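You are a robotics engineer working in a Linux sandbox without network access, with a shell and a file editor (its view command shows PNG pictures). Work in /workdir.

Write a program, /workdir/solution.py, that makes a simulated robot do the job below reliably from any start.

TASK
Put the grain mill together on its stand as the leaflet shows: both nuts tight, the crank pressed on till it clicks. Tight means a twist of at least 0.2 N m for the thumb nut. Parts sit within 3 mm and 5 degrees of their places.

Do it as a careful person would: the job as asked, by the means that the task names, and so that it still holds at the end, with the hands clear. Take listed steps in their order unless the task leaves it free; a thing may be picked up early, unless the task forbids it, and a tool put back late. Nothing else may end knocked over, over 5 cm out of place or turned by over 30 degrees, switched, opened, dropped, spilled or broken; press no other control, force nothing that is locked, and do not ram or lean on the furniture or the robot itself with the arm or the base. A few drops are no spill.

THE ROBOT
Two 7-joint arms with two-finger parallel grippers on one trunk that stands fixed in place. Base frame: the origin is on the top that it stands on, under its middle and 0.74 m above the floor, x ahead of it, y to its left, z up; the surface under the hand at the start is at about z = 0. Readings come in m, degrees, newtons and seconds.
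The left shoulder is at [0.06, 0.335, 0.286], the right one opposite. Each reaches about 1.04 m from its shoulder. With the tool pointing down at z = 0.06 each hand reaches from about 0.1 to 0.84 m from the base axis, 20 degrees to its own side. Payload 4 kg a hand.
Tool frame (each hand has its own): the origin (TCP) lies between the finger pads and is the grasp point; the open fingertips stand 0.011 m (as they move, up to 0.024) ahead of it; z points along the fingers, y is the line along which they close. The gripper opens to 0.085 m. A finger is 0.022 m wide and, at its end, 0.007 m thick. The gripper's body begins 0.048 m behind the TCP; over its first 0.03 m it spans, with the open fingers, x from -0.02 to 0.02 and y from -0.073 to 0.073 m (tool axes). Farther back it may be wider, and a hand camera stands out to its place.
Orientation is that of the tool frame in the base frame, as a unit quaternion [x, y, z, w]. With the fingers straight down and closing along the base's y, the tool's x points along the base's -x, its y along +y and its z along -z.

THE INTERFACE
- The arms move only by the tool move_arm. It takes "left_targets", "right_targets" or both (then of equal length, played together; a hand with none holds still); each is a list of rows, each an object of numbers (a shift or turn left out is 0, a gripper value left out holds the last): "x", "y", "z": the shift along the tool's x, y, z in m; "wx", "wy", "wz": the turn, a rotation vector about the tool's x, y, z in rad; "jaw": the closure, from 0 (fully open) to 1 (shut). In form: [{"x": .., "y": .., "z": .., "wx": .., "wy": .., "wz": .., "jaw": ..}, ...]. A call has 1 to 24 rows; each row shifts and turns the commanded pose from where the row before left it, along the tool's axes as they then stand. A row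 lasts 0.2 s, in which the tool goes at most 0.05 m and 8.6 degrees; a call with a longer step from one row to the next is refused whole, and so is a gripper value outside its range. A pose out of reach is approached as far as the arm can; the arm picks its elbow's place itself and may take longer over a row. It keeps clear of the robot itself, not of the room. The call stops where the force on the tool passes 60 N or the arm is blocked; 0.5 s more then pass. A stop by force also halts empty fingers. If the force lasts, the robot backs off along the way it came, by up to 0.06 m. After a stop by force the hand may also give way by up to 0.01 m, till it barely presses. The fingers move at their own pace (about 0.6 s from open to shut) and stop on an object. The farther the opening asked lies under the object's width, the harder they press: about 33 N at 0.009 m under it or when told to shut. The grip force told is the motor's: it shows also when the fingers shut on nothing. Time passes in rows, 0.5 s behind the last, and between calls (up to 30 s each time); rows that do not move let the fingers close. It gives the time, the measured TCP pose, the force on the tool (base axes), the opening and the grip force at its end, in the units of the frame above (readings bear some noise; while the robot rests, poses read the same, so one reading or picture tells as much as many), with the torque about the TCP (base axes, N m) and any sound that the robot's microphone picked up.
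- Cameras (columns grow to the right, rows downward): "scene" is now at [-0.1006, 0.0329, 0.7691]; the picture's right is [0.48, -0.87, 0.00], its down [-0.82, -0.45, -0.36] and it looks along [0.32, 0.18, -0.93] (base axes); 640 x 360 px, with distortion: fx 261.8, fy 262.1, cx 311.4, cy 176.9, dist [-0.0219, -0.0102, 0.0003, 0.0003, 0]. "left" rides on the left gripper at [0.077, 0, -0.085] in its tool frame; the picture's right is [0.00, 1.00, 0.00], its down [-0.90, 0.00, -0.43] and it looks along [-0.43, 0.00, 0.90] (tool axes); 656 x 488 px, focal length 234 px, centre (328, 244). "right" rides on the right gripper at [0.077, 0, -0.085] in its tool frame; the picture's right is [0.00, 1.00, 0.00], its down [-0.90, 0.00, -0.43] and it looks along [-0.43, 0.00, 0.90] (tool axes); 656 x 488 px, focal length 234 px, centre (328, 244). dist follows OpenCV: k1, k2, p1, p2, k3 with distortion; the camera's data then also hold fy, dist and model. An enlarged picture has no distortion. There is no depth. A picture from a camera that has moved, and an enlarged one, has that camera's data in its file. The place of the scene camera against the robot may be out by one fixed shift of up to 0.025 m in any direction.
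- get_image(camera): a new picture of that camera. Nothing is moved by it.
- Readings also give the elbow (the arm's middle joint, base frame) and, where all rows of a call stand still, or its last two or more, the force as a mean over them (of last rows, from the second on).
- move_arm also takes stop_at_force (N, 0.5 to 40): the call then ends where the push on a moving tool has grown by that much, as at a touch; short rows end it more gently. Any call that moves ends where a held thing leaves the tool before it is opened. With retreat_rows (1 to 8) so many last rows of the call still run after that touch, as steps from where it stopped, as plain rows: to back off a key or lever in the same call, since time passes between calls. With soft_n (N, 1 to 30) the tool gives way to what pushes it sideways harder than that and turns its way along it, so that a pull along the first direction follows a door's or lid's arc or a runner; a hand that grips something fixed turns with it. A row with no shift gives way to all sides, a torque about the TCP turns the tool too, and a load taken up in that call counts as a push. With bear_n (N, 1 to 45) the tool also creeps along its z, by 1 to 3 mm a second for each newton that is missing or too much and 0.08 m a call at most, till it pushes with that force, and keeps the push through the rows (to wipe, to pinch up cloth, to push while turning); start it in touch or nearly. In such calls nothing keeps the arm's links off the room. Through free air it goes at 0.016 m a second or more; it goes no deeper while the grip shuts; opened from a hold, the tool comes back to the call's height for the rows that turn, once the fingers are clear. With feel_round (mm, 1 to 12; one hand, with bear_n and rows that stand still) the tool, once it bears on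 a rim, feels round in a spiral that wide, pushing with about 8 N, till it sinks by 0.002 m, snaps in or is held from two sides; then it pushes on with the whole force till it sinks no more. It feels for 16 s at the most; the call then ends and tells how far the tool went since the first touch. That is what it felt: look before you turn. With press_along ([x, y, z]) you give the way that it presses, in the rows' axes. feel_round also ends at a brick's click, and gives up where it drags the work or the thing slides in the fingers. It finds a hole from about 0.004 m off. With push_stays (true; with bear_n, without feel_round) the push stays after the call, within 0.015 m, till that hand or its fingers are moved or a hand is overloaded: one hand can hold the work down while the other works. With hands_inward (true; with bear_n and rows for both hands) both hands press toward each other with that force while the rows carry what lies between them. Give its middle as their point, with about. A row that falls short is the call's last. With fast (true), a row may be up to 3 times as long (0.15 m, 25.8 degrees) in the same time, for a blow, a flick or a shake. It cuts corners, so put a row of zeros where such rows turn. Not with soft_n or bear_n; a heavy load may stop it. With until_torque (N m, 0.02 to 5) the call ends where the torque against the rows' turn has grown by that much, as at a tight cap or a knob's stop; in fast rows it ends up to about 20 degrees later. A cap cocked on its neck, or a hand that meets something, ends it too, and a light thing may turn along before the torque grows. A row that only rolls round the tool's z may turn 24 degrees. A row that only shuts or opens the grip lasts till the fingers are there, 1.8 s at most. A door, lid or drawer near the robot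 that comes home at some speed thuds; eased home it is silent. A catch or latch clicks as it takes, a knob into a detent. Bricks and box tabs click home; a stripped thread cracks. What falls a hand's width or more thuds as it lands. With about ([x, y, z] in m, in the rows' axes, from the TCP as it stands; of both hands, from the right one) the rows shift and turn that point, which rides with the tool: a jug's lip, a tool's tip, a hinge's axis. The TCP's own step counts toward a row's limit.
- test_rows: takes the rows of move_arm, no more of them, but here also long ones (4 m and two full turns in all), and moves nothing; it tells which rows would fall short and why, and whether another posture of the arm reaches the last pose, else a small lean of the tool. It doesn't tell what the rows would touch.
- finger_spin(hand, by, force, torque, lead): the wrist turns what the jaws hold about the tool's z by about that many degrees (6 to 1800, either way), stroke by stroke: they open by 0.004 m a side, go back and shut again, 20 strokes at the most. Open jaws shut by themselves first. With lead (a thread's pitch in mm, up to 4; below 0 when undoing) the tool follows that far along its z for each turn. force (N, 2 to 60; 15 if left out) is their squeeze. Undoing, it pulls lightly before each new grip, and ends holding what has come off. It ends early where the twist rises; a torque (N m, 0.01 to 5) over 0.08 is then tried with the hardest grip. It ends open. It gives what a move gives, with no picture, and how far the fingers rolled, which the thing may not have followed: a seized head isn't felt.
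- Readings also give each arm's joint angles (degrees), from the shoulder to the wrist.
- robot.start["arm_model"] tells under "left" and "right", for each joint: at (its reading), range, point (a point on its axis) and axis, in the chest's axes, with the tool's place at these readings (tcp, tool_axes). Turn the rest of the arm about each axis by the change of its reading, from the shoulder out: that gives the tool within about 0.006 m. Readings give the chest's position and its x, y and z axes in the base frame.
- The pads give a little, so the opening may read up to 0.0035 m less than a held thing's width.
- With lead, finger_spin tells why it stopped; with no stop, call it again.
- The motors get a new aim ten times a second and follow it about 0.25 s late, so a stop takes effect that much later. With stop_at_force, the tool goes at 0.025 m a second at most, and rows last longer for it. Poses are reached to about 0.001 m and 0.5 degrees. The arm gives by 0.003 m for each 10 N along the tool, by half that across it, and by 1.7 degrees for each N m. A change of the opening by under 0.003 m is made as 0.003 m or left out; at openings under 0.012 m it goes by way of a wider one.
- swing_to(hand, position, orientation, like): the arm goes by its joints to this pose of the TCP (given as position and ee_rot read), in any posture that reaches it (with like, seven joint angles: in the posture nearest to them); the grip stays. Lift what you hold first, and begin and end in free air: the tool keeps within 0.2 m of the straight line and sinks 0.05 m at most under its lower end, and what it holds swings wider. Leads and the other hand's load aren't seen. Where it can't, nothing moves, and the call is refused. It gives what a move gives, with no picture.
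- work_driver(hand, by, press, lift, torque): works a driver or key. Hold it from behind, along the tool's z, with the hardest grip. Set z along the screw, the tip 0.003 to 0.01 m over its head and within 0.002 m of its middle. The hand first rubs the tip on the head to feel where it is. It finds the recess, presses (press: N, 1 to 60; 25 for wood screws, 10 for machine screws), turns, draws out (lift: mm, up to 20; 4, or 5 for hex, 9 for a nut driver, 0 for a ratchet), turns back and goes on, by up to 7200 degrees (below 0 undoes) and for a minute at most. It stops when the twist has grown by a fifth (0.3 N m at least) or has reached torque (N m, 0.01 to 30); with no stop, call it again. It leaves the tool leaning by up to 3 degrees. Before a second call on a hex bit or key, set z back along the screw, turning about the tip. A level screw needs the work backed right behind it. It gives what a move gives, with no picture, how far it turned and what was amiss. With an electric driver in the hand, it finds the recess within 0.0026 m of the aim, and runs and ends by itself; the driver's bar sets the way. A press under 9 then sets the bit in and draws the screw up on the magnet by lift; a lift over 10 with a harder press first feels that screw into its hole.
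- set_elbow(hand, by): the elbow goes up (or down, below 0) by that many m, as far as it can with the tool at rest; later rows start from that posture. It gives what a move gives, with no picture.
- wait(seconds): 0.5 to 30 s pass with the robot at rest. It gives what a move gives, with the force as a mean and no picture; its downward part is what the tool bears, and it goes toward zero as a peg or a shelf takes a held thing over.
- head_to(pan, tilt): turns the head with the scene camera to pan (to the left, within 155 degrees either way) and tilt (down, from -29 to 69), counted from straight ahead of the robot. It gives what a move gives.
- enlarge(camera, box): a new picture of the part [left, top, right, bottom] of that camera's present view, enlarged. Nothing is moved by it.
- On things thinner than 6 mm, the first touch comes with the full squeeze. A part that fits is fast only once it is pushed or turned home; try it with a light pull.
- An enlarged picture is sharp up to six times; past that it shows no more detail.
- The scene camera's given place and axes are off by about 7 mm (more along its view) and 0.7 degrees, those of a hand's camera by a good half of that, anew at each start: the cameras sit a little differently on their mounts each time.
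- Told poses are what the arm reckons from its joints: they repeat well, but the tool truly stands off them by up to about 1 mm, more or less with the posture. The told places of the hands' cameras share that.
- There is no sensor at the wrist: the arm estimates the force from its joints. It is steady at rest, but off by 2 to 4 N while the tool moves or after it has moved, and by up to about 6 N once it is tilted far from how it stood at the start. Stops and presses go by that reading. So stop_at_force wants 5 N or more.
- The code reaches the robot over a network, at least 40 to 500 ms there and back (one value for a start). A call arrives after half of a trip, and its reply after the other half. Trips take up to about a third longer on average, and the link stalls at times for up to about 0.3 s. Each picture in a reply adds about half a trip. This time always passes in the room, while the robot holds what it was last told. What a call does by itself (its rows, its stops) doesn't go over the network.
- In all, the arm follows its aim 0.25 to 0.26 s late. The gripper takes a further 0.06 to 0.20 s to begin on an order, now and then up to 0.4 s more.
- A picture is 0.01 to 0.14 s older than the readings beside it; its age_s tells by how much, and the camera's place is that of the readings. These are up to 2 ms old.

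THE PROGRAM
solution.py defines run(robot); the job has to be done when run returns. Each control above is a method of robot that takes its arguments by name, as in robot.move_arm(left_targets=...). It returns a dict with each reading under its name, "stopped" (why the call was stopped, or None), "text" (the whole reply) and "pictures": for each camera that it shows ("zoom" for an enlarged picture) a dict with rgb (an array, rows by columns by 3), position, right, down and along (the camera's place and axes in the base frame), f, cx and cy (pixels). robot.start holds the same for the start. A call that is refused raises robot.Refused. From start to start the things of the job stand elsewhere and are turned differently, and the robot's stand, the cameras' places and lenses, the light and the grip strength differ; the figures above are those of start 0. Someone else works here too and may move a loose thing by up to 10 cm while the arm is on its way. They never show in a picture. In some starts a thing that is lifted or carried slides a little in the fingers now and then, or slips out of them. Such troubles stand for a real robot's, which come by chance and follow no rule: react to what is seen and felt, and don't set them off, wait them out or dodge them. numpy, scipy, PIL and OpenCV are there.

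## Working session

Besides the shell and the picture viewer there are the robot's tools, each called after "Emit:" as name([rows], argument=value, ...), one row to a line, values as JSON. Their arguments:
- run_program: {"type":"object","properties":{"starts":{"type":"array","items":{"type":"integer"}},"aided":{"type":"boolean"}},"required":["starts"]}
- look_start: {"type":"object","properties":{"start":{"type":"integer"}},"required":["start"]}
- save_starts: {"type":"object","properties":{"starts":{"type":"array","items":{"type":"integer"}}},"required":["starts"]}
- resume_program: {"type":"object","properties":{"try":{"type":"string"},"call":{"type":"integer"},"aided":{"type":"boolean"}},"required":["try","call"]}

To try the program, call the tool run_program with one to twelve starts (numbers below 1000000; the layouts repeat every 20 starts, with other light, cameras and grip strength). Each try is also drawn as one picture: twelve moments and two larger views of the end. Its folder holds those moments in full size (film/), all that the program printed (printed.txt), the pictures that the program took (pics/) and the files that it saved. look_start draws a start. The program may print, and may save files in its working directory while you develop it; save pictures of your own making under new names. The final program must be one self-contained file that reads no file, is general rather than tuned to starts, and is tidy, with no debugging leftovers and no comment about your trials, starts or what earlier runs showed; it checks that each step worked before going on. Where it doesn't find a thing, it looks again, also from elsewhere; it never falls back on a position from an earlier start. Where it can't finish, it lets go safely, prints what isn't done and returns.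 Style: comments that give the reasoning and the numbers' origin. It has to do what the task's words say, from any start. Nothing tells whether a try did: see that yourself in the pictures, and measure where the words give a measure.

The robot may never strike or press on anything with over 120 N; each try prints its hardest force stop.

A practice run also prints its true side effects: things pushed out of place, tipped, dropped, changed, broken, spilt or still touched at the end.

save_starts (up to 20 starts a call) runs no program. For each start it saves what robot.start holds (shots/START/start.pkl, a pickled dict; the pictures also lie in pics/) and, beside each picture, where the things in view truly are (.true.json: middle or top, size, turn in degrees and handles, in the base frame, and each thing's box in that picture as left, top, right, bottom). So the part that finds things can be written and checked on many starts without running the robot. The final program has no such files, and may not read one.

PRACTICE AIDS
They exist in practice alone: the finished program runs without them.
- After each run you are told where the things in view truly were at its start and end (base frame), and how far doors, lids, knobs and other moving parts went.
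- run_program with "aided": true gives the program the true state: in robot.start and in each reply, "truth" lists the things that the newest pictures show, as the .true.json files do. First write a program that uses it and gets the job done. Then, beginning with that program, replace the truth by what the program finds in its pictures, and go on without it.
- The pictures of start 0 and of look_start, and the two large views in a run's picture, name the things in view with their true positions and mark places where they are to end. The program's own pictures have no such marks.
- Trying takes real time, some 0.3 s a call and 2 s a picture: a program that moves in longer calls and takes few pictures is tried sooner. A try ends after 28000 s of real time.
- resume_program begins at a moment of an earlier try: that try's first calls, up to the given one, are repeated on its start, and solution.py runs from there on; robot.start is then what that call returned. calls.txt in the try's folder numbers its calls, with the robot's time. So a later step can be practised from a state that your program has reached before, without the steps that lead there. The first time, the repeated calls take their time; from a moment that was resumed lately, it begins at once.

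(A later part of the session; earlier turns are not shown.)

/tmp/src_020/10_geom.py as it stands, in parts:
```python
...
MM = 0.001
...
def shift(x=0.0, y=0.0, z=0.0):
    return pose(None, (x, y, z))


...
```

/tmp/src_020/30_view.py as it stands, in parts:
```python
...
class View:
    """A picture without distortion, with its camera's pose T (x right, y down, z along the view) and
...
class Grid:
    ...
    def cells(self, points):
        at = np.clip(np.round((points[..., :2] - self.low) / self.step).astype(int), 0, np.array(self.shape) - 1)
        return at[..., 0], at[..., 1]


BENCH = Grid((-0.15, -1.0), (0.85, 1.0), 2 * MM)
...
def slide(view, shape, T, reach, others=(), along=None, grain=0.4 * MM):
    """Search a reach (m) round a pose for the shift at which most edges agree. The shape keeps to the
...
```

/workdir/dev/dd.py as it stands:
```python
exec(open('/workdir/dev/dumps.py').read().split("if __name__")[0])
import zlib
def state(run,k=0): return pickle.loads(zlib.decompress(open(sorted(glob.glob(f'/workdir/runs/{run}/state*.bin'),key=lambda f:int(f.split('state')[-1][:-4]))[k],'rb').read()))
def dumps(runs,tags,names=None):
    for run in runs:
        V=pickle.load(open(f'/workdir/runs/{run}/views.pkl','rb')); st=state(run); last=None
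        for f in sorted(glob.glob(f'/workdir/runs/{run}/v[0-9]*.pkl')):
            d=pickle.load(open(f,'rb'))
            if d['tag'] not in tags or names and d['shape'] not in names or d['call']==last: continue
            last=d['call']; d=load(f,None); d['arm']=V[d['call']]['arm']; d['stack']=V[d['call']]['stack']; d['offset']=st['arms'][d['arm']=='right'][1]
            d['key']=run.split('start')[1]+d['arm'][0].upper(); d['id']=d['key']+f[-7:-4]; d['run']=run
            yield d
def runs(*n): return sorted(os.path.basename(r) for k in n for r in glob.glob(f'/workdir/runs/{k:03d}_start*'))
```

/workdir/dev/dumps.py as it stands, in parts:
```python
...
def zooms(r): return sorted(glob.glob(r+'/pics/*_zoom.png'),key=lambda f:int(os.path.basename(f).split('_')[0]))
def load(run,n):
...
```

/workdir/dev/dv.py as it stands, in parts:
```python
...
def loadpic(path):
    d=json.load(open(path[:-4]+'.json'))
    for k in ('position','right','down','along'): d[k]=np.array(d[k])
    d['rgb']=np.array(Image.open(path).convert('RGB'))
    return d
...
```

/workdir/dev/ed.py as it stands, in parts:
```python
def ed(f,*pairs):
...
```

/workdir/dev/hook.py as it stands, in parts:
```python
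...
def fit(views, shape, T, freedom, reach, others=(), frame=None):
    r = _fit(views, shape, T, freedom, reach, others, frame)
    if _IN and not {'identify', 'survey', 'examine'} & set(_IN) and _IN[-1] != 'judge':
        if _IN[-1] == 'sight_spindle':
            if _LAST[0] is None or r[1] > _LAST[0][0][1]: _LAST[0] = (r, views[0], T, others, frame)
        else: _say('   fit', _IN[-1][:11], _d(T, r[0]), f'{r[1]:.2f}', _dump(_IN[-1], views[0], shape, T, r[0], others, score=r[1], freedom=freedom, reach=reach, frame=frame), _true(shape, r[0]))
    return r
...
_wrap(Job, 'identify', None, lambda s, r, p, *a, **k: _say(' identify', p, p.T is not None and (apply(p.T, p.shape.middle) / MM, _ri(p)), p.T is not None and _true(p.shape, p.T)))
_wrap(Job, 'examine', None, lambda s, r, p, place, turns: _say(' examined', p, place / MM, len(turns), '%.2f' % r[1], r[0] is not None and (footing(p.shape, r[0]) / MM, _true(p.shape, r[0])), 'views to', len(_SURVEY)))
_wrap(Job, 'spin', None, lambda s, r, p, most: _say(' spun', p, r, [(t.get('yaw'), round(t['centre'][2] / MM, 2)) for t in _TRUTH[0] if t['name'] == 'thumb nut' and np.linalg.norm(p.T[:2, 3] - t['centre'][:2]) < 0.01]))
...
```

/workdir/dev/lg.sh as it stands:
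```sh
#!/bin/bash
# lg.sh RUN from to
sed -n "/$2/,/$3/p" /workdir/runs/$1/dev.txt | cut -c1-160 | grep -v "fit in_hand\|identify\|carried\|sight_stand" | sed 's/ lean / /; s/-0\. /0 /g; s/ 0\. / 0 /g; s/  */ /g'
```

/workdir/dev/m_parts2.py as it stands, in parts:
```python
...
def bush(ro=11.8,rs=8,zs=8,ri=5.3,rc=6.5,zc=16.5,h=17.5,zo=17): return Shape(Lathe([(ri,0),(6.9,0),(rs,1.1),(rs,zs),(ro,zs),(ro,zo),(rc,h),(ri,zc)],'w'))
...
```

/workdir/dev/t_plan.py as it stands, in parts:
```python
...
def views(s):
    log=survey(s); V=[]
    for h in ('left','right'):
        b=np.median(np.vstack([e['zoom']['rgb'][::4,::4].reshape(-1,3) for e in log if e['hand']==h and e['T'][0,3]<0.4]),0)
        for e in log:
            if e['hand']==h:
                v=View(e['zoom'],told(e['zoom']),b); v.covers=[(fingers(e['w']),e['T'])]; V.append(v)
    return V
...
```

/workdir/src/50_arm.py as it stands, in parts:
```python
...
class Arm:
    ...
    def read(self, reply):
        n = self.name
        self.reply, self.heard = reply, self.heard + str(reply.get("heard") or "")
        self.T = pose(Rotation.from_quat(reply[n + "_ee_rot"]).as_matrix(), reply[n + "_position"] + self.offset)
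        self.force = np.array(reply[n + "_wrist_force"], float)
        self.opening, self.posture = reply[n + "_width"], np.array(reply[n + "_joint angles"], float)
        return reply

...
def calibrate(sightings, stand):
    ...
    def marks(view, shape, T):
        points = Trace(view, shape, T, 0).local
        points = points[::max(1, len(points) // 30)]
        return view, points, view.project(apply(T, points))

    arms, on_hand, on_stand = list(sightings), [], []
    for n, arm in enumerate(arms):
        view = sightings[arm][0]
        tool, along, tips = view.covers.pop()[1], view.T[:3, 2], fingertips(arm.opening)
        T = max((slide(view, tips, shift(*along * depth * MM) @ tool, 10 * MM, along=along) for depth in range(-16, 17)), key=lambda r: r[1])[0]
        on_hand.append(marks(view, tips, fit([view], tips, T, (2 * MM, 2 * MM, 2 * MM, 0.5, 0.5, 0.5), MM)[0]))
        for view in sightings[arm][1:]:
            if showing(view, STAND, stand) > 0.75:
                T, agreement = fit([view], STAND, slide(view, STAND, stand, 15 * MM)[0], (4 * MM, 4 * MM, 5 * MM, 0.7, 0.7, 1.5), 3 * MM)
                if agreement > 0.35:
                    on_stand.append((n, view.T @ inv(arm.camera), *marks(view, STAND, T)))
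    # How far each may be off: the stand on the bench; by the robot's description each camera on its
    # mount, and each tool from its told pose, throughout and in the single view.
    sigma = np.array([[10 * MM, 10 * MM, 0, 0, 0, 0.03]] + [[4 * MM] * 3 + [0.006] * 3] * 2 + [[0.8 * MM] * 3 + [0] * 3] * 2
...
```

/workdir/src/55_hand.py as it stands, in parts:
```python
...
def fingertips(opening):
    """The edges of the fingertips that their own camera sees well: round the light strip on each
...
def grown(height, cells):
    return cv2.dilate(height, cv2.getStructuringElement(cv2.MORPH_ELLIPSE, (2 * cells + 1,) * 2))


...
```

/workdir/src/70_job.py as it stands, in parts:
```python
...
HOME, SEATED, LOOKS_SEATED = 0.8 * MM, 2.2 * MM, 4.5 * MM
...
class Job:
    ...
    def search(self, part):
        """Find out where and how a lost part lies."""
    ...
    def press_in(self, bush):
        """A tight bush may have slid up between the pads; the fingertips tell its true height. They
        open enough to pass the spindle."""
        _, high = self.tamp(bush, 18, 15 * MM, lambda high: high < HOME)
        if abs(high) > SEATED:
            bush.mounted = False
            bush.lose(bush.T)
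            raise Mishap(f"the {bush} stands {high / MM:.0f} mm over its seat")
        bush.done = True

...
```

View /tmp/tips.png

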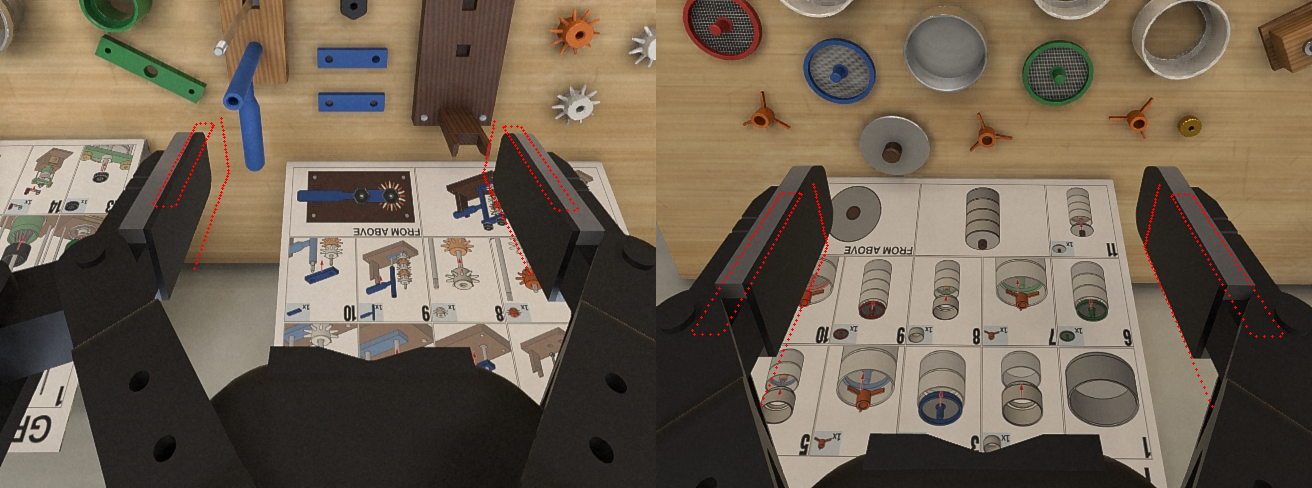

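```bash
cd /workdir && export OMP_NUM_THREADS=1 && cat > /tmp/t3.py <<'EOF'
exec(open('/workdir/dev/dd.py').read())
class R: pass
for run in runs(20,22,23):
    st=state(run); r=R(); r.start=st['start']; L=pickle.load(open(f'/workdir/runs/{run}/views.pkl','rb')); Z=zooms(f'/workdir/runs/{run}')
    line=run[:3]+run[9:].rjust(3)
    for n in ('left','right'):
        a=Arm(r,n); i=next(i for i,e in enumerate(L) if e['arm']==n); e=L[i]
        view=View(loadpic(Z[i]),e['tool']@a.camera); tool,along,tips=e['tool'],view.T[:3,2],fingertips(e['opening'])
        S=[slide(view,tips,shift(*along*d*MM)@tool,10*MM,along=along) for d in range(-16,17)]
        k=max(range(len(S)),key=lambda k:S[k][1])
        F=[fit([view],tips,T,(2*MM,2*MM,2*MM,0.5,0.5,0.5),MM) for T,_ in S]
        b=max(range(len(F)),key=lambda k:F[k][1])
        line+=f' | d {k-16:3d} s {S[k][1]:.2f} a {F[k][1]:.2f} best d {b-16:3d} a {F[b][1]:.2f} diff {np.linalg.norm((F[b][0]-F[k][0])[:3,3])/MM:.1f}'
    print(line,flush=True)
EOF
time python3 /tmp/t3.py
```

```text
020  0 | d  -6 s 0.63 a 0.88 best d  -7 a 0.88 diff 0.0 | d   2 s 0.78 a 0.88 best d   0 a 0.89 diff 0.0
020  1 | d   2 s 0.76 a 0.86 best d   4 a 0.86 diff 0.0 | d   1 s 0.78 a 0.89 best d   1 a 0.89 diff 0.0
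020 16 | d  -1 s 0.68 a 0.87 best d   0 a 0.88 diff 0.0 | d   3 s 0.77 a 0.81 best d   1 a 0.82 diff 0.1
020 17 | d  -5 s 0.67 a 0.75 best d  -3 a 0.75 diff 0.0 | d  -6 s 0.66 a 0.79 best d  -6 a 0.79 diff 0.0
020 18 | d   4 s 0.73 a 0.86 best d   2 a 0.87 diff 0.0 | d  -8 s 0.63 a 0.73 best d  -8 a 0.73 diff 0.0
020 19 | d  -3 s 0.67 a 0.79 best d  -1 a 0.79 diff 0.0 | d   3 s 0.65 a 0.85 best d   1 a 0.85 diff 0.0
020  3 | d -12 s 0.71 a 0.81 best d -12 a 0.81 diff 0.0 | d  -1 s 0.78 a 0.90 best d  -3 a 0.90 diff 0.0
020 39 | d   1 s 0.73 a 0.85 best d   0 a 0.85 diff 0.0 | d  -5 s 0.69 a 0.83 best d  -6 a 0.83 diff 0.0
020  4 | d   4 s 0.70 a 0.85 best d   2 a 0.85 diff 0.0 | d  -2 s 0.81 a 0.90 best d  -4 a 0.90 diff 0.0
020  7 | d   2 s 0.53 a 0.84 best d   3 a 0.84 diff 0.0 | d   0 s 0.62 a 0.84 best d  -2 a 0.85 diff 0.0
022 22 | d   4 s 0.75 a 0.85 best d   2 a 0.85 diff 0.0 | d  -1 s 0.79 a 0.85 best d  -2 a 0.85 diff 0.0
022 24 | d  -2 s 0.76 a 0.85 best d  -4 a 0.85 diff 0.0 | d  -3 s 0.75 a 0.76 best d  -4 a 0.76 diff 0.0
022 25 | d  -1 s 0.58 a 0.86 best d  -2 a 0.86 diff 0.0 | d   2 s 0.77 a 0.89 best d   3 a 0.89 diff 0.0
022 26 | d  -3 s 0.71 a 0.87 best d  -6 a 0.88 diff 0.0 | d  -8 s 0.69 a 0.84 best d  -8 a 0.84 diff 0.0
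022 27 | d   4 s 0.71 a 0.84 best d   1 a 0.84 diff 0.0 | d   7 s 0.61 a 0.80 best d   6 a 0.80 diff 0.0
022 28 | d  -2 s 0.53 a 0.79 best d  -3 a 0.79 diff 0.0 | d  -5 s 0.74 a 0.85 best d  -4 a 0.85 diff 0.0
022 29 | d   3 s 0.69 a 0.88 best d   1 a 0.88 diff 0.0 | d  -5 s 0.70 a 0.87 best d  -6 a 0.87 diff 0.0
022 30 | d   0 s 0.76 a 0.87 best d  -2 a 0.88 diff 0.0 | d   4 s 0.78 a 0.87 best d   2 a 0.87 diff 0.0
022 31 | d   0 s 0.69 a 0.86 best d  -1 a 0.86 diff 0.0 | d   0 s 0.63 a 0.80 best d  -1 a 0.80 diff 0.0
022 32 | d   6 s 0.81 a 0.85 best d   5 a 0.85 diff 0.0 | d   1 s 0.68 a 0.89 best d  -1 a 0.89 diff 0.0
023 40 | d   3 s 0.78 a 0.87 best d   3 a 0.87 diff 0.0 | d  -4 s 0.65 a 0.78 best d  -5 a 0.78 diff 0.0
023 41 | d  10 s 0.78 a 0.89 best d  10 a 0.89 diff 0.0 | d  -2 s 0.75 a 0.89 best d  -1 a 0.89 diff 0.0
023 42 | d   0 s 0.51 a 0.87 best d   1 a 0.87 diff 0.0 | d   5 s 0.75 a 0.89 best d   5 a 0.89 diff 0.0
023 43 | d  -4 s 0.63 a 0.85 best d  -6 a 0.85 diff 0.0 | d   3 s 0.64 a 0.86 best d   2 a 0.86 diff 0.0
023 44 | d  -1 s 0.72 a 0.87 best d  -2 a 0.87 diff 0.0 | d  -4 s 0.79 a 0.87 best d  -1 a 0.87 diff 0.0
023 45 | d   7 s 0.49 a 0.49 best d   0 a 0.83 diff 6.8 | d  -5 s 0.74 a 0.81 best d  -3 a 0.81 diff 0.0
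023 46 | d  -2 s 0.70 a 0.81 best d   0 a 0.81 diff 0.0 | d  -1 s 0.79 a 0.89 best d  -2 a 0.89 diff 0.0
023 47 | d   4 s 0.75 a 0.87 best d   4 a 0.87 diff 0.0 | d  -2 s 0.70 a 0.91 best d  -3 a 0.91 diff 0.0
real	0m26.391s
user	0m25.698s
sys	0m0.111s
```

```bash
cd /workdir && python3 - <<'EOF'
import sys; sys.path.insert(0,'/workdir/dev')
from ed import ed
ed('50_arm.py', '''        T = max((slide(view, tips, shift(*along * depth * MM) @ tool, 10 * MM, along=along) for depth in range(-16, 17)), key=lambda r: r[1])[0]
        on_hand.append(marks(view, tips, fit([view], tips, T, (2 * MM, 2 * MM, 2 * MM, 0.5, 0.5, 0.5), MM)[0]))''',
'''        guesses = [slide(view, tips, shift(*along * depth * MM) @ tool, 10 * MM, along=along)[0] for depth in range(-16, 17)]
        T = max((fit([view], tips, T, (2 * MM, 2 * MM, 2 * MM, 0.5, 0.5, 0.5), MM) for T in guesses), key=lambda f: f[1])[0]
        on_hand.append(marks(view, tips, T))''')
ed('70_job.py', '''        if abs(high) > SEATED:
            bush.mounted''', '''        if not -5 * MM < high < SEATED:     # with no bush there, the tips would go 10 mm lower
            bush.mounted''')
EOF
for s in 41 42 44; do echo == $s; dev/lg.sh 023_start$s 'DROP spindle' 'XXX' | grep -v "judge\|note_grasp\|gauge\|stop:\|pressed\|taken" | head -16 | sed "s/(array(\(.*\)), ' err/\1 err/; s/views to//"; done; cat src/45_find.py
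```

```text
== 41
[213 574] DROP spindle 0 of 13 [ 423. -168.8 51.3]
[214 575] MISHAP in put_on/thread/carry/check_grip the spindle slipped out
[214 575] search spindle [ 422.7 -168.7 118.4]
[231 610] examined spindle [ 541.9 -101.6 0 ] 91 0.24 [ 542.3, -103.6, 0.1] err [104.3 137.4 -73.6] 92.0/0')  47
[240 623] examined spindle [540.4 -32.2 0 ] 91 0.33 [540.7, -34.8, -3.7] err [102.7 206.2 -73.5] 87.3/0')  50
[240 623] found spindle [540.7 -34.8 0 ] err [102.7 206.2 -73.7] 92.0/0
[240 623] no route
[240 623] way aside left thumb nut True
[258 684] DROP left thumb nut 13 of 18 [252.7 137. 52.2]
[259 685] MISHAP in set_aside/set_down/carry/check_grip the left thumb nut slipped out
[259 685] search left thumb nut [252.7 137.1 59.2]
[277 733] examined left thumb nut [230.2 53.5 0 ] 189 0.60 [230.5, 53.5, -1.1] err [-154.5 131.5 -1.1] 179.8/0')  58
[277 733] found left thumb nut [230.5 53.5 0 ] err [-154.5 131.5 0 ] 180.0/0
[277 733] no route
[277 733] search spindle [540.7 -34.8 7.3]
[295 842] examined spindle [539.2 68. 0 ] 91 0.26 [538.5, 59.6, 2.2] err [100.5 300.6 -70.7] 90.9/0')  63
== 42
[248 657] DROP spindle 0 of 12 [352.1 -40.4 52.2]
[249 658] MISHAP in put_on/thread/carry/check_grip the spindle slipped out
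[249 658] search spindle [352.6 -40.1 119.2]
[270 758] examined spindle [510. -28.4 0 ] 91 0.16 [508. , -27.5, 0.6] err [164. 83.5 -70.7] 89.0/0')  55
[280 797] examined spindle [514.2 40.2 0 ] 91 0.30 [515.4, 39.7, -5.1] err [171.4 150.7 -76.4] 89.1/0')  58
[280 797] found spindle [515.4 39.7 0 ] err [171.4 150.7 -73.7] 92.0/0
[280 797] no route
[280 797] way aside crank True
[304 872] set aside
[304 872] no route
[304 872] search spindle [515.4 39.7 7.3]
[323 969] examined spindle [526. 187.2 0 ] 91 0.36 [523.7, 182.4, 2.3] err [179.7 293.4 -70.8] 91.2/0')  67
[323 969] found spindle [523.7 182.4 0 ] err [179.7 293.4 -73.7] 92.0/0
[323 969] no route
[323 969] search spindle [523.7 182.4 7.3]
[338 1022] examined spindle [595.2 241.2 0 ] 91 0.28 [603.2, 253.3, 4.1] err [259.2 364.3 -67.9] 89.8/0')  72
== 44
[234 656] DROP spindle 7 of 14 [343.1 -12.8 85. ]
[235 657] MISHAP in put_on/thread/carry/check_grip the spindle slipped out
[235 657] search spindle [342.8 -12.6 152. ]
[254 725] examined spindle [308.7 3.4 0 ] 91 0.51 [310.3, 5.4, 5.7] err [ 0.3 -0.6 -0.6] 90.2/90')  51
[254 725] found spindle [310.3 5.4 10. ] err [ 0.3 -0.6 2.3] 92.0/90
[254 725] no route
[254 725] way aside cone burr True
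[280 824] set aside
[280 824] no route
[280 824] way aside ring burr True
[301 904] DROP ring burr 1 of 6 [ 277.9 -216.8 51.6]
[302 905] MISHAP in set_aside/set_down/carry/check_grip the ring burr slipped out
[302 905] search ring burr [ 277.9 -216.8 63.6]
[320 963] examined ring burr [ 249.9 -133.2 0 ] 189 0.68 [ 250.1, -133.2, -0.9] err [ 1.1 0.8 -0.7] 0.4/0')  63
[320 963] found ring burr [ 250.1 -133.2 0 ] err [1.1 0.8 0 ] 0.0/0
[320 963] no route
# ----------------------------------------------------------------------------------------------
# Finding things on the bench
# ----------------------------------------------------------------------------------------------

def likeness(view, shape, T, others=()):
    """The share of a shape's visible surface that shows its paints; each paint counts alike."""
    box = view.project(apply(T, shape.hull))
    pixels = np.stack(np.meshgrid(*np.linspace(box.min(0), box.max(0), 28).T), axis=-1).reshape(-1, 2)
    way = view.rays(pixels)
    far = shape.hits(apply(inv(T), view.eye), way @ T[:3, :3])
    seen = np.isfinite(far.min(0)) & view.holds(pixels)
    seen[seen] = in_sight(view.eye + way[seen] * far.min(0)[seen, None], view.eye, list(others) + view.covers)
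    paints = np.array([str(s.paint) for s in shape.solids])[far.argmin(0)]
    shares = [view.sample(pixels[seen & (paints == p)], view.paint(p)).mean()
              for p in PAINTS if np.count_nonzero(seen & (paints == p)) > 3]
    return float(np.mean(shares)) if shares else 0.0


def showing(view, shape, T, others=()):
    """The share of a shape that a view can show."""
    points = apply(T, shape.hull[::max(1, len(shape.hull) // 24)])
    within = view.holds(view.project(points), 2) & (apply(inv(view.T), points)[:, 2] > 0.02)
    return float(np.mean(within & in_sight(points + 0.5 * MM * UP, view.eye, list(others) + view.covers)))


def painted_from_above(views, paint, z):
    """Where a paint lies at a height, as the views agree; those from straight above count most."""
    total, weights = 0, 1e-4
    for v in views:
        weight = v.from_above(v.steepness(), z, BENCH)
        total, weights = total + weight * v.from_above(v.paint(paint), z, BENCH), weights + weight
    return total / weights


class Rest:
    """One way in which a thing rests on the bench: its pose T there, after how many degrees of heading
    it looks the same again (0 if it is round), and the holds that it offers."""

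    def __init__(self, shape, holds=(), period=0, T=np.eye(4)):
        self.shape, self.holds, self.period, self.T = shape, holds, period, T
        self.poses = [turn("z", h) @ shift(*-apply(T, shape.middle)[:2]) @ T for h in range(0, period or 1, 6)]
        paints = sorted({s.paint for s in shape.solids if s.paint})
        self.patches = {p: Shape(*[s for s in shape.solids if s.paint == p]) for p in paints}

    def alike(self, T):
        """The poses that look the same as T."""
        return [T @ inv(self.T) @ turn("z", h) @ self.T for h in range(0, 360, self.period or 10)]

    def at(self, spot):
        """Its poses at a spot, turned every way."""
        return [shift(*spot) @ turn("z", h) @ self.poses[0] for h in range(0, 360, 15)]

    def stencil(self, patch, T):
        """A paint's footprint, less a band round it that should be free of that paint."""
        reach = np.ceil((np.linalg.norm(self.shape.size) / 2 + 16 * MM) / BENCH.step) * BENCH.step
        places = Grid((-reach, -reach), (reach, reach), BENCH.step).places
        inside = np.isfinite(heights(patch, T, places))
        gap = ndimage.distance_transform_edt(~ndimage.binary_fill_holes(inside)) * BENCH.step
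        band = (gap > 6 * MM) & (gap < 14 * MM)
        return (inside / inside.sum() - 0.8 * band / band.sum()).astype(np.float32)

    def hints(self, views, near, taken, count, level):
        """The poses on a level at which the paints fit best, outside of the (place, radius) spots that
        are taken. Of two that fit alike, the one closer to `near` comes first."""
        z, extent = level
        maps = {p: painted_from_above(views, p, z + 0.8 * apply(self.poses[0], patch.hull)[:, 2].max()) for p, patch in self.patches.items()}
        merit, which = np.zeros(BENCH.shape), np.zeros(BENCH.shape, int)
        for i, T in enumerate(self.poses):
            fits = np.mean([np.sqrt(np.maximum(cv2.filter2D(maps[p], -1, self.stencil(patch, T)), 0)) for p, patch in self.patches.items()], axis=0)
            which[fits > merit], merit = i, np.maximum(merit, fits)
        if extent is None:
            # A thing on the bench has bench round it; a drawing on a leaflet has none.
            around = int((self.shape.size.max() + 50 * MM) / BENCH.step)
            extent = cv2.blur(painted_from_above(views, "bench", 0), (around, around)) > 0.15
        places, found = BENCH.places, []
        for place, radius in taken:
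            merit[np.linalg.norm(places - place[:2], axis=2) < radius] = 0
        merit = np.where(extent & (merit > 0.35), merit / (1 + (np.linalg.norm(places - near[:2], axis=2) / 0.6) ** 2), 0)
        while len(found) < count and merit.max() > 0:
            cell = np.unravel_index(merit.argmax(), merit.shape)
            found.append(shift(*places[cell], z) @ self.poses[which[cell]])
            merit[np.linalg.norm(places - places[cell], axis=2) < max(15 * MM, 0.3 * self.shape.size.max())] = 0
        return found

    def judge(self, view, T, reach, others=(), spin=0):
        """Settle a pose on a view, from up to `reach` m and `spin` degrees off. Gives the pose and how
        well edges and paint agree, from 0 to 1."""
        level = shift(*apply(T, self.shape.middle))
        turns = np.arange(-spin, spin + 1, 2) if self.period else [0]
        T = max((slide(view, self.shape, level @ turn("z", a) @ inv(level) @ T, reach, others) for a in turns), key=lambda r: r[1])[0]
        level = shift(*apply(T, self.shape.middle))
        T, edges = fit([view], self.shape, T, (2 * MM, 2 * MM, 0, 0, 0, 2 if self.period else 0), 1.5 * MM, others, level)
        return T, edges * np.sqrt(likeness(view, self.shape, T, others))

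    def best_views(self, views, T, others):
        merit = [showing(v, self.shape, T, others) for v in views]
        order = sorted(range(len(views)), key=lambda i: -merit[i] ** 3 * views[i].scale(T[:3, 3]) * unit(views[i].eye - T[:3, 3])[2] ** 2)
        return [views[i] for i in order[:3] if merit[i] > 0.6]

    def find(self, views, near, others=(), taken=(), count=8, level=(0.0, None)):
        """(score, pose) for each likely place, the best first. level: the bench, or a height with the cells that have it."""
        found, reach = [], max(10 * MM, self.shape.size[:2].max() / 6)       # paint tells a big thing's place less well
        for T in self.hints(views, near, taken, count, level):
            judged = [self.judge(v, T, reach, others, spin=8) for v in self.best_views(views, T, others)]
            if judged:
                judged.sort(key=lambda r: -r[1])
                found.append((float(np.mean([score for _, score in judged[:2]])), judged[0][0]))
        found.sort(key=lambda r: -r[0])
        return [(score, T) for score, T in found
                if all(np.linalg.norm((apply(T, self.shape.middle) - place)[:2]) > radius for place, radius in taken)]


def footing(shape, T):
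    """The place under a shape's middle, at the level of its lowest point."""
    return np.r_[apply(T, shape.middle)[:2], apply(T, shape.hull)[:, 2].min()]


def work_out(views, shape, turns, place, others):
    """How a shape lies whose footing is near a place, in one of the turns (to within about 8 degrees).
    Gives the pose and how well edges and paint agree."""
    tried = []
    for R in turns:
        T = shift(*place - footing(shape, R)) @ R
        slid = [slide(v, shape, T, 15 * MM, others, grain=min(shape.size.max() / 40, 1.2 * MM)) for v in views]
        tried.append((sum(score for _, score in slid), pose(R[:3, :3], np.median([P[:3, 3] for P, _ in slid], axis=0))))
    found = []
    for _, T in sorted(tried, key=lambda t: -t[0])[:12]:
        for reach in (3 * MM, MM):
            T, edges = fit(views, shape, T, (3 * MM, 3 * MM, 4 * MM, 8, 8, 4), reach, others, shift(*apply(T, shape.middle)))
        found.append((T, edges * np.sqrt(np.mean([likeness(v, shape, T, others) for v in views]))))
    return max(found, key=lambda f: f[1])
```

```bash
cd /workdir && dev/lg.sh 023_start40 'DROP ring' 'XXX' | grep -v "gauge" | head -36 | sed "s/(array(\(.*\)), ' err/\1 err/; s/views to//"; python3 - <<'EOF'
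import re,glob,collections
import numpy as np
D=collections.defaultdict(list)
for f in sorted(glob.glob('/workdir/runs/02[0-9]_start*/dev.txt')+glob.glob('/workdir/runs/019_start*/dev.txt')):
    for l in open(f):
        m=re.search(r'examined (.*?) \[.*?\] \d+ ([\d.]+) .*err \[(.*?)\]',l)
        if m: D[m[1].split()[-1] if 'burr' not in m[1] else m[1]].append((float(m[2]),np.linalg.norm([float(x) for x in m[3].split()])<6))
for p,v in D.items(): print(p,'true',sorted(s for s,ok in v if ok),'false',sorted(s for s,ok in v if not ok))
EOF
```

```text
[534 1582] DROP ring burr 6 of 23 [126.4 40.3 148.3]
[535 1584] MISHAP in set_down/carry/check_grip the ring burr slipped out
[535 1584] search ring burr [125.9 47.4 138.7]
[554 1660] examined ring burr [149.5 77.8 0 ] 189 0.48 [149.6, 76.9, -1.4] err [-0.4 -0.1 -1.3] 179.9/180')  113
[554 1660] found ring burr [149.6 76.9 0 ] err [-0.4 -0.1 0 ] 180.0/180
[554 1660] route right tilt -15 pick 0.6 place 2.6 via spot
[560 1702] judge [ 0.5 0.6 0 ] [0. 0 0.] 0.36 v074 err [ 0.1 0.5 0 ] 180.0/180
[563 1707] judge [-0.5 -0.4 0 ] [0. 0 0.] 0.25 v075 err [-0.4 0.2 0 ] 180.0/180
[570 1718] fit note_grasp [-0.3 0.1 0 ] [ 0 0 0.] 0.38 v076 err [-0.2 0.8 0 ] 179.9/180
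[571 1720] taken, opening 50.9
[572 1720] no reach right [129.4 140. 34.8] right hand would fall short: row 7, 8, 9, 10, 11 (row 7: joint 6 at its end (1 is at the shoulder); short by 0.
[573 1720] no reach right [129.4 140. 34.8] right hand would fall short: row 7, 8, 9, 10, 11 (row 7: joint 6 at its end (1 is at the shoulder); short by 0.
[574 1720] no reach right [129.4 140. 34.8] right hand would fall short: row 7, 8, 9, 10, 11 (row 7: joint 6 at its end (1 is at the shoulder); short by 0.
[575 1720] no reach right [129.8 143.3 34.8] right hand would fall short: row 8, 9, 10, 11 (row 8: joint 6 at its end (1 is at the shoulder); short by 0.126
[576 1720] no reach right [129.8 143.3 34.8] right hand would fall short: row 8, 9, 10, 11 (row 8: joint 6 at its end (1 is at the shoulder); short by 0.125
[577 1720] no reach right [129.8 143.3 34.8] right hand would fall short: row 8, 9, 10, 11 (row 8: joint 6 at its end (1 is at the shoulder); short by 0.119
[582 1739] stop: row 19 (right hand): TOUCH by as mu | F [-1.9 3.4 -1.1] z 29.3 {}
[583 1741] pressed (6,) {} [131.3 146.5 28.9] F [-2. 3.1 3.9]
[585 1745] search ring burr [142. 140. 25.4]
[586 1747] SHORT right [ -1. 0.1 -165.6] [-0.3 -0.4 0.5] search/move clock: 1746.7
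left_position: [0.2601, 0.5894, 0.3596]
left_ee_rot: [0.002, 1.0, 0.0, 0.002]
left_wrist_force: [0.8, 0.1, 0.3]
left_torque: [0.22, 0.05, -0.11]
left_width: 0.0847
left_grasp_force: 0.1

[602 1794] examined ring burr [143.9 144.3 0 ] 189 0.49 [144.8, 145. , -2.1] err [ 0.8 0 -1.6] 90.4/90')  122
[602 1794] found ring burr [144.8 145. 0 ] err [0.8 0 0.4] 90.0/90
[602 1794] route right tilt 45 pick 0.9 place 0.6 via spot
[608 1831] judge [ 0.4 -0.1 0 ] [0. 0 0.] 0.55 v079 err [ 1.2 -0.1 0.4] 90.0/90
[611 1836] judge [-0.4 -0.5 0 ] [ 0 0 -0.] 0.40 v080 err [ 0.9 -0.6 0.4] 90.0/90
[618 1848] fit note_grasp [-0.4 0.1 0 ] [0 0 0.2] 0.45 v081 err [0.6 0.1 0.4] 89.9/90
[619 1850] taken, opening 50.4
[621 1854] stop: row 8 (right hand): the held thing left the tool; the comma | F [0.4 1. 2.5] z 93.1 {}
[622 1856] MISHAP in set_down/carry/check_grip the ring burr slipped out
nut true [0.46, 0.47, 0.48, 0.54, 0.56, 0.57, 0.6, 0.6] false [0.0, 0.54, 0.6]
ring true [0.52, 0.52] false [0.44]
crank true [0.41, 0.43, 0.43, 0.44, 0.44, 0.44, 0.44, 0.46, 0.48, 0.48, 0.49, 0.49, 0.5, 0.51, 0.51, 0.53, 0.53, 0.55, 0.55, 0.55, 0.56, 0.56, 0.56, 0.58, 0.58, 0.59, 0.62, 0.64, 0.65, 0.66] false []
bin true [0.37, 0.39, 0.42, 0.42, 0.43, 0.43, 0.43, 0.43, 0.44, 0.44, 0.45, 0.45, 0.49, 0.5] false [0.01, 0.01, 0.01, 0.01, 0.01, 0.01, 0.01, 0.01, 0.01, 0.01, 0.01, 0.01, 0.01, 0.01, 0.01, 0.01, 0.01, 0.01, 0.01, 0.02, 0.02, 0.02, 0.04, 0.04, 0.04, 0.05, 0.05, 0.05, 0.06, 0.06, 0.3]
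ring burr true [0.4, 0.45, 0.47, 0.48, 0.49, 0.49, 0.53, 0.57, 0.6, 0.66, 0.67, 0.68, 0.71] false [0.05, 0.52]
burr housing true [0.39, 0.46, 0.48, 0.5, 0.53, 0.57, 0.6, 0.62, 0.62, 0.64, 0.65, 0.66] false []
hopper true [0.49, 0.49, 0.51, 0.53, 0.56, 0.59] false [0.14, 0.16, 0.32]
bush true [0.37, 0.38, 0.38, 0.48, 0.54, 0.54, 0.55, 0.55, 0.56, 0.56, 0.58, 0.6, 0.63, 0.66, 0.67, 0.71, 0.71] false [0.17, 0.21, 0.25, 0.27, 0.36]
spacer true [0.69, 0.71] false []
cone burr true [0.28, 0.31, 0.32, 0.32, 0.34, 0.34, 0.35, 0.39, 0.42] false [0.19]
spindle true [0.39, 0.51] false [0.08, 0.16, 0.17, 0.21, 0.24, 0.26, 0.27, 0.28, 0.29, 0.29, 0.3, 0.3, 0.3, 0.31, 0.33, 0.35, 0.36, 0.37, 0.37]
bridge true [0.7] false []
```

```bash
cd /workdir && dev/lg.sh 023_start40 '== ring burr' 'XXX' | grep  "MISHAP\|route\|found\|DROP\|taken" | cut -c1-130; grep "examined flour" runs/02[0-9]_start*/dev.txt | awk '$0~/ 0\.0[0-9] /' | cut -d: -f1 | uniq -c;  sed -n 615,622p runs/023_start40/calls.txt
```

```text
[472 1340] route left tilt 25 pick 1.1 place 3.5 
[490 1393] taken, opening 50.4
[493 1397] MISHAP in put_on/thread/carry/check_grip the ring burr slipped out
[514 1507] found ring burr [160. -16.9 0 ] err [0. 0.1 0 ] 180.0/180
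[514 1507] route left tilt 45 pick 1.7 place 0.8 via spot
[531 1574] taken, opening 49.9
[534 1582] DROP ring burr 6 of 23 [126.4 40.3 148.3]
[535 1584] MISHAP in set_down/carry/check_grip the ring burr slipped out
[554 1660] found ring burr [149.6 76.9 0 ] err [-0.4 -0.1 0 ] 180.0/180
[554 1660] route right tilt -15 pick 0.6 place 2.6 via spot
[571 1720] taken, opening 50.9
[602 1794] found ring burr [144.8 145. 0 ] err [0.8 0 0.4] 90.0/90
[602 1794] route right tilt 45 pick 0.9 place 0.6 via spot
[619 1850] taken, opening 50.4
[622 1856] MISHAP in set_down/carry/check_grip the ring burr slipped out
[639 1908] found ring burr [173.4 104.2 0 ] err [ 29.4 -40.8 -33. ] 180.0/90
[639 1908] route left tilt 45 pick 1.6 place 0.8 via spot
[655 1952] taken, opening 50.4
[686 2029] found ring burr [143. 140.5 0 ] err [0 -0.5 0.4] 90.0/90
[686 2029] route left tilt 45 pick 1.6 place 0.7 via spot
[702 2061] taken, opening 49.9
[708 2067] MISHAP in set_down/carry/check_grip the ring burr slipped out
[725 2099] found ring burr [ 85.3 140.3 0 ] err [-0.7 -0.7 0 ] 180.0/180
[725 2099] route right tilt 45 pick 0.9 place 1.2 via spot
[742 2166] taken, opening 50.4
[767 2236] found ring burr [145.8 143. 0 ] err [-0.2 0 0.4] 90.0/90
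[767 2236] route right tilt 61 pick 3.3 place 0.6 via spot
[768 2257] REFUSED swing_to it found no way there; nothing moved
[769 2263] REFUSED swing_to it found no way there; nothing moved
[770 2267] REFUSED swing_to it found no way there; nothing moved
[770 2267] MISHAP in take the right arm doesn't get there
[770 2267] route right tilt -45 pick 3.8 place 0.9 via spot
[786 2301] taken, opening 49.7
[811 2372] found ring burr [141.6 140.4 0 ] err [-0.4 -0.6 0 ] 0.0/0
[811 2372] route right tilt 25 pick 0.8 place 3.3 
[828 2425] taken, opening 50.9
[831 2431] MISHAP in put_on/thread/carry/check_grip the ring burr slipped out
615 1844.1 s move_arm
616 1846.2 s move_arm
617 1847.7 s wait
618 1848.2 s enlarge
619 1850.4 s move_arm
620 1851.1 s test_rows
621 1854.0 s move_arm
622 1855.5 s wait
```

```bash
cd /workdir && export OMP_NUM_THREADS=1 && cat > /tmp/t4.py <<'EOF'
exec(open('/workdir/dev/dd.py').read())
import re
for run in ('023_start41','023_start42','023_start43','023_start44','020_start7'):
    st=state(run); rel=st['relief'].astype(np.float32); out=[]
    for l in open(f'/workdir/runs/{run}/dev.txt'):
        m=re.search(r'examined (.*?) \[.*?\] \d+ ([\d.]+) \(array\(\[(.*?)\]\).*err \[(.*?)\]',l)
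        if m and np.linalg.norm([float(x) for x in m[4].split()])>6:
            p=np.array([float(x) for x in m[3].split(',')])*MM; i,j=BENCH.cells(p)
            out.append(f"{m[1][:4]} {m[2]} {p[0]/MM:.0f},{p[1]/MM:.0f}:{rel[i,j]/MM:.0f}/{grown(rel,4)[i,j]/MM:.0f}")
    print(run,' | '.join(out))
Z=zooms('/workdir/runs/023_start41'); Z4=zooms('/workdir/runs/023_start44')
cv2.imwrite('/tmp/a.png',np.hstack([cv2.resize(loadpic(z)['rgb'],(440,327)) for z in (Z[49],Z4[49],Z4[50])])[...,::-1])
EOF
python3 /tmp/t4.py; dev/lg.sh 023_start46 'DROP spindle' '== spacer' | grep "found\|route\|lowered\|inspect"
```

```text
023_start41 spin 0.24 542,-104:7/21 | spin 0.33 541,-35:7/21 | left 0.60 230,54:0/0 | spin 0.26 538,60:7/21 | spin 0.35 538,107:10/24 | spin 0.37 536,183:7/21 | spin 0.30 597,247:114/128
023_start42 spin 0.16 508,-28:0/14 | spin 0.30 515,40:10/24 | spin 0.36 524,182:7/21 | spin 0.28 603,253:135/149 | spin 0.29 530,258:7/21 | righ 0.54 250,238:0/0 | spin 0.21 594,304:114/128 | spin 0.27 600,248:132/146
023_start43 uppe 0.17 513,186:0/10 | uppe 0.27 516,199:0/14 | uppe 0.25 423,12:0/0 | uppe 0.21 525,83:14/28 | uppe 0.36 529,-78:10/24
023_start44 spin 0.31 543,27:7/21 | spin 0.17 604,59:114/128 | spin 0.29 541,120:7/21 | spin 0.30 543,184:7/21 | spin 0.37 541,194:7/21
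020_start7 hopp 0.14 393,144:0/0 | hopp 0.16 407,138:0/0 | hopp 0.32 551,80:21/35
[284 735] found spindle [ 328.3 -170.8 0 ] err [2.3 0.2 0.3] 92.0/92
[284 735] route right tilt -0 pick 3.0 place 2.6 
[309 771] lowered to [0.4 0.7 0.6]
[314 775] fit inspect [-0.1 0.1 1. ] [0. 0.4 0 ] 0.68 v036 err [ 0.8 -0.1 1. ] 0.4/0
```

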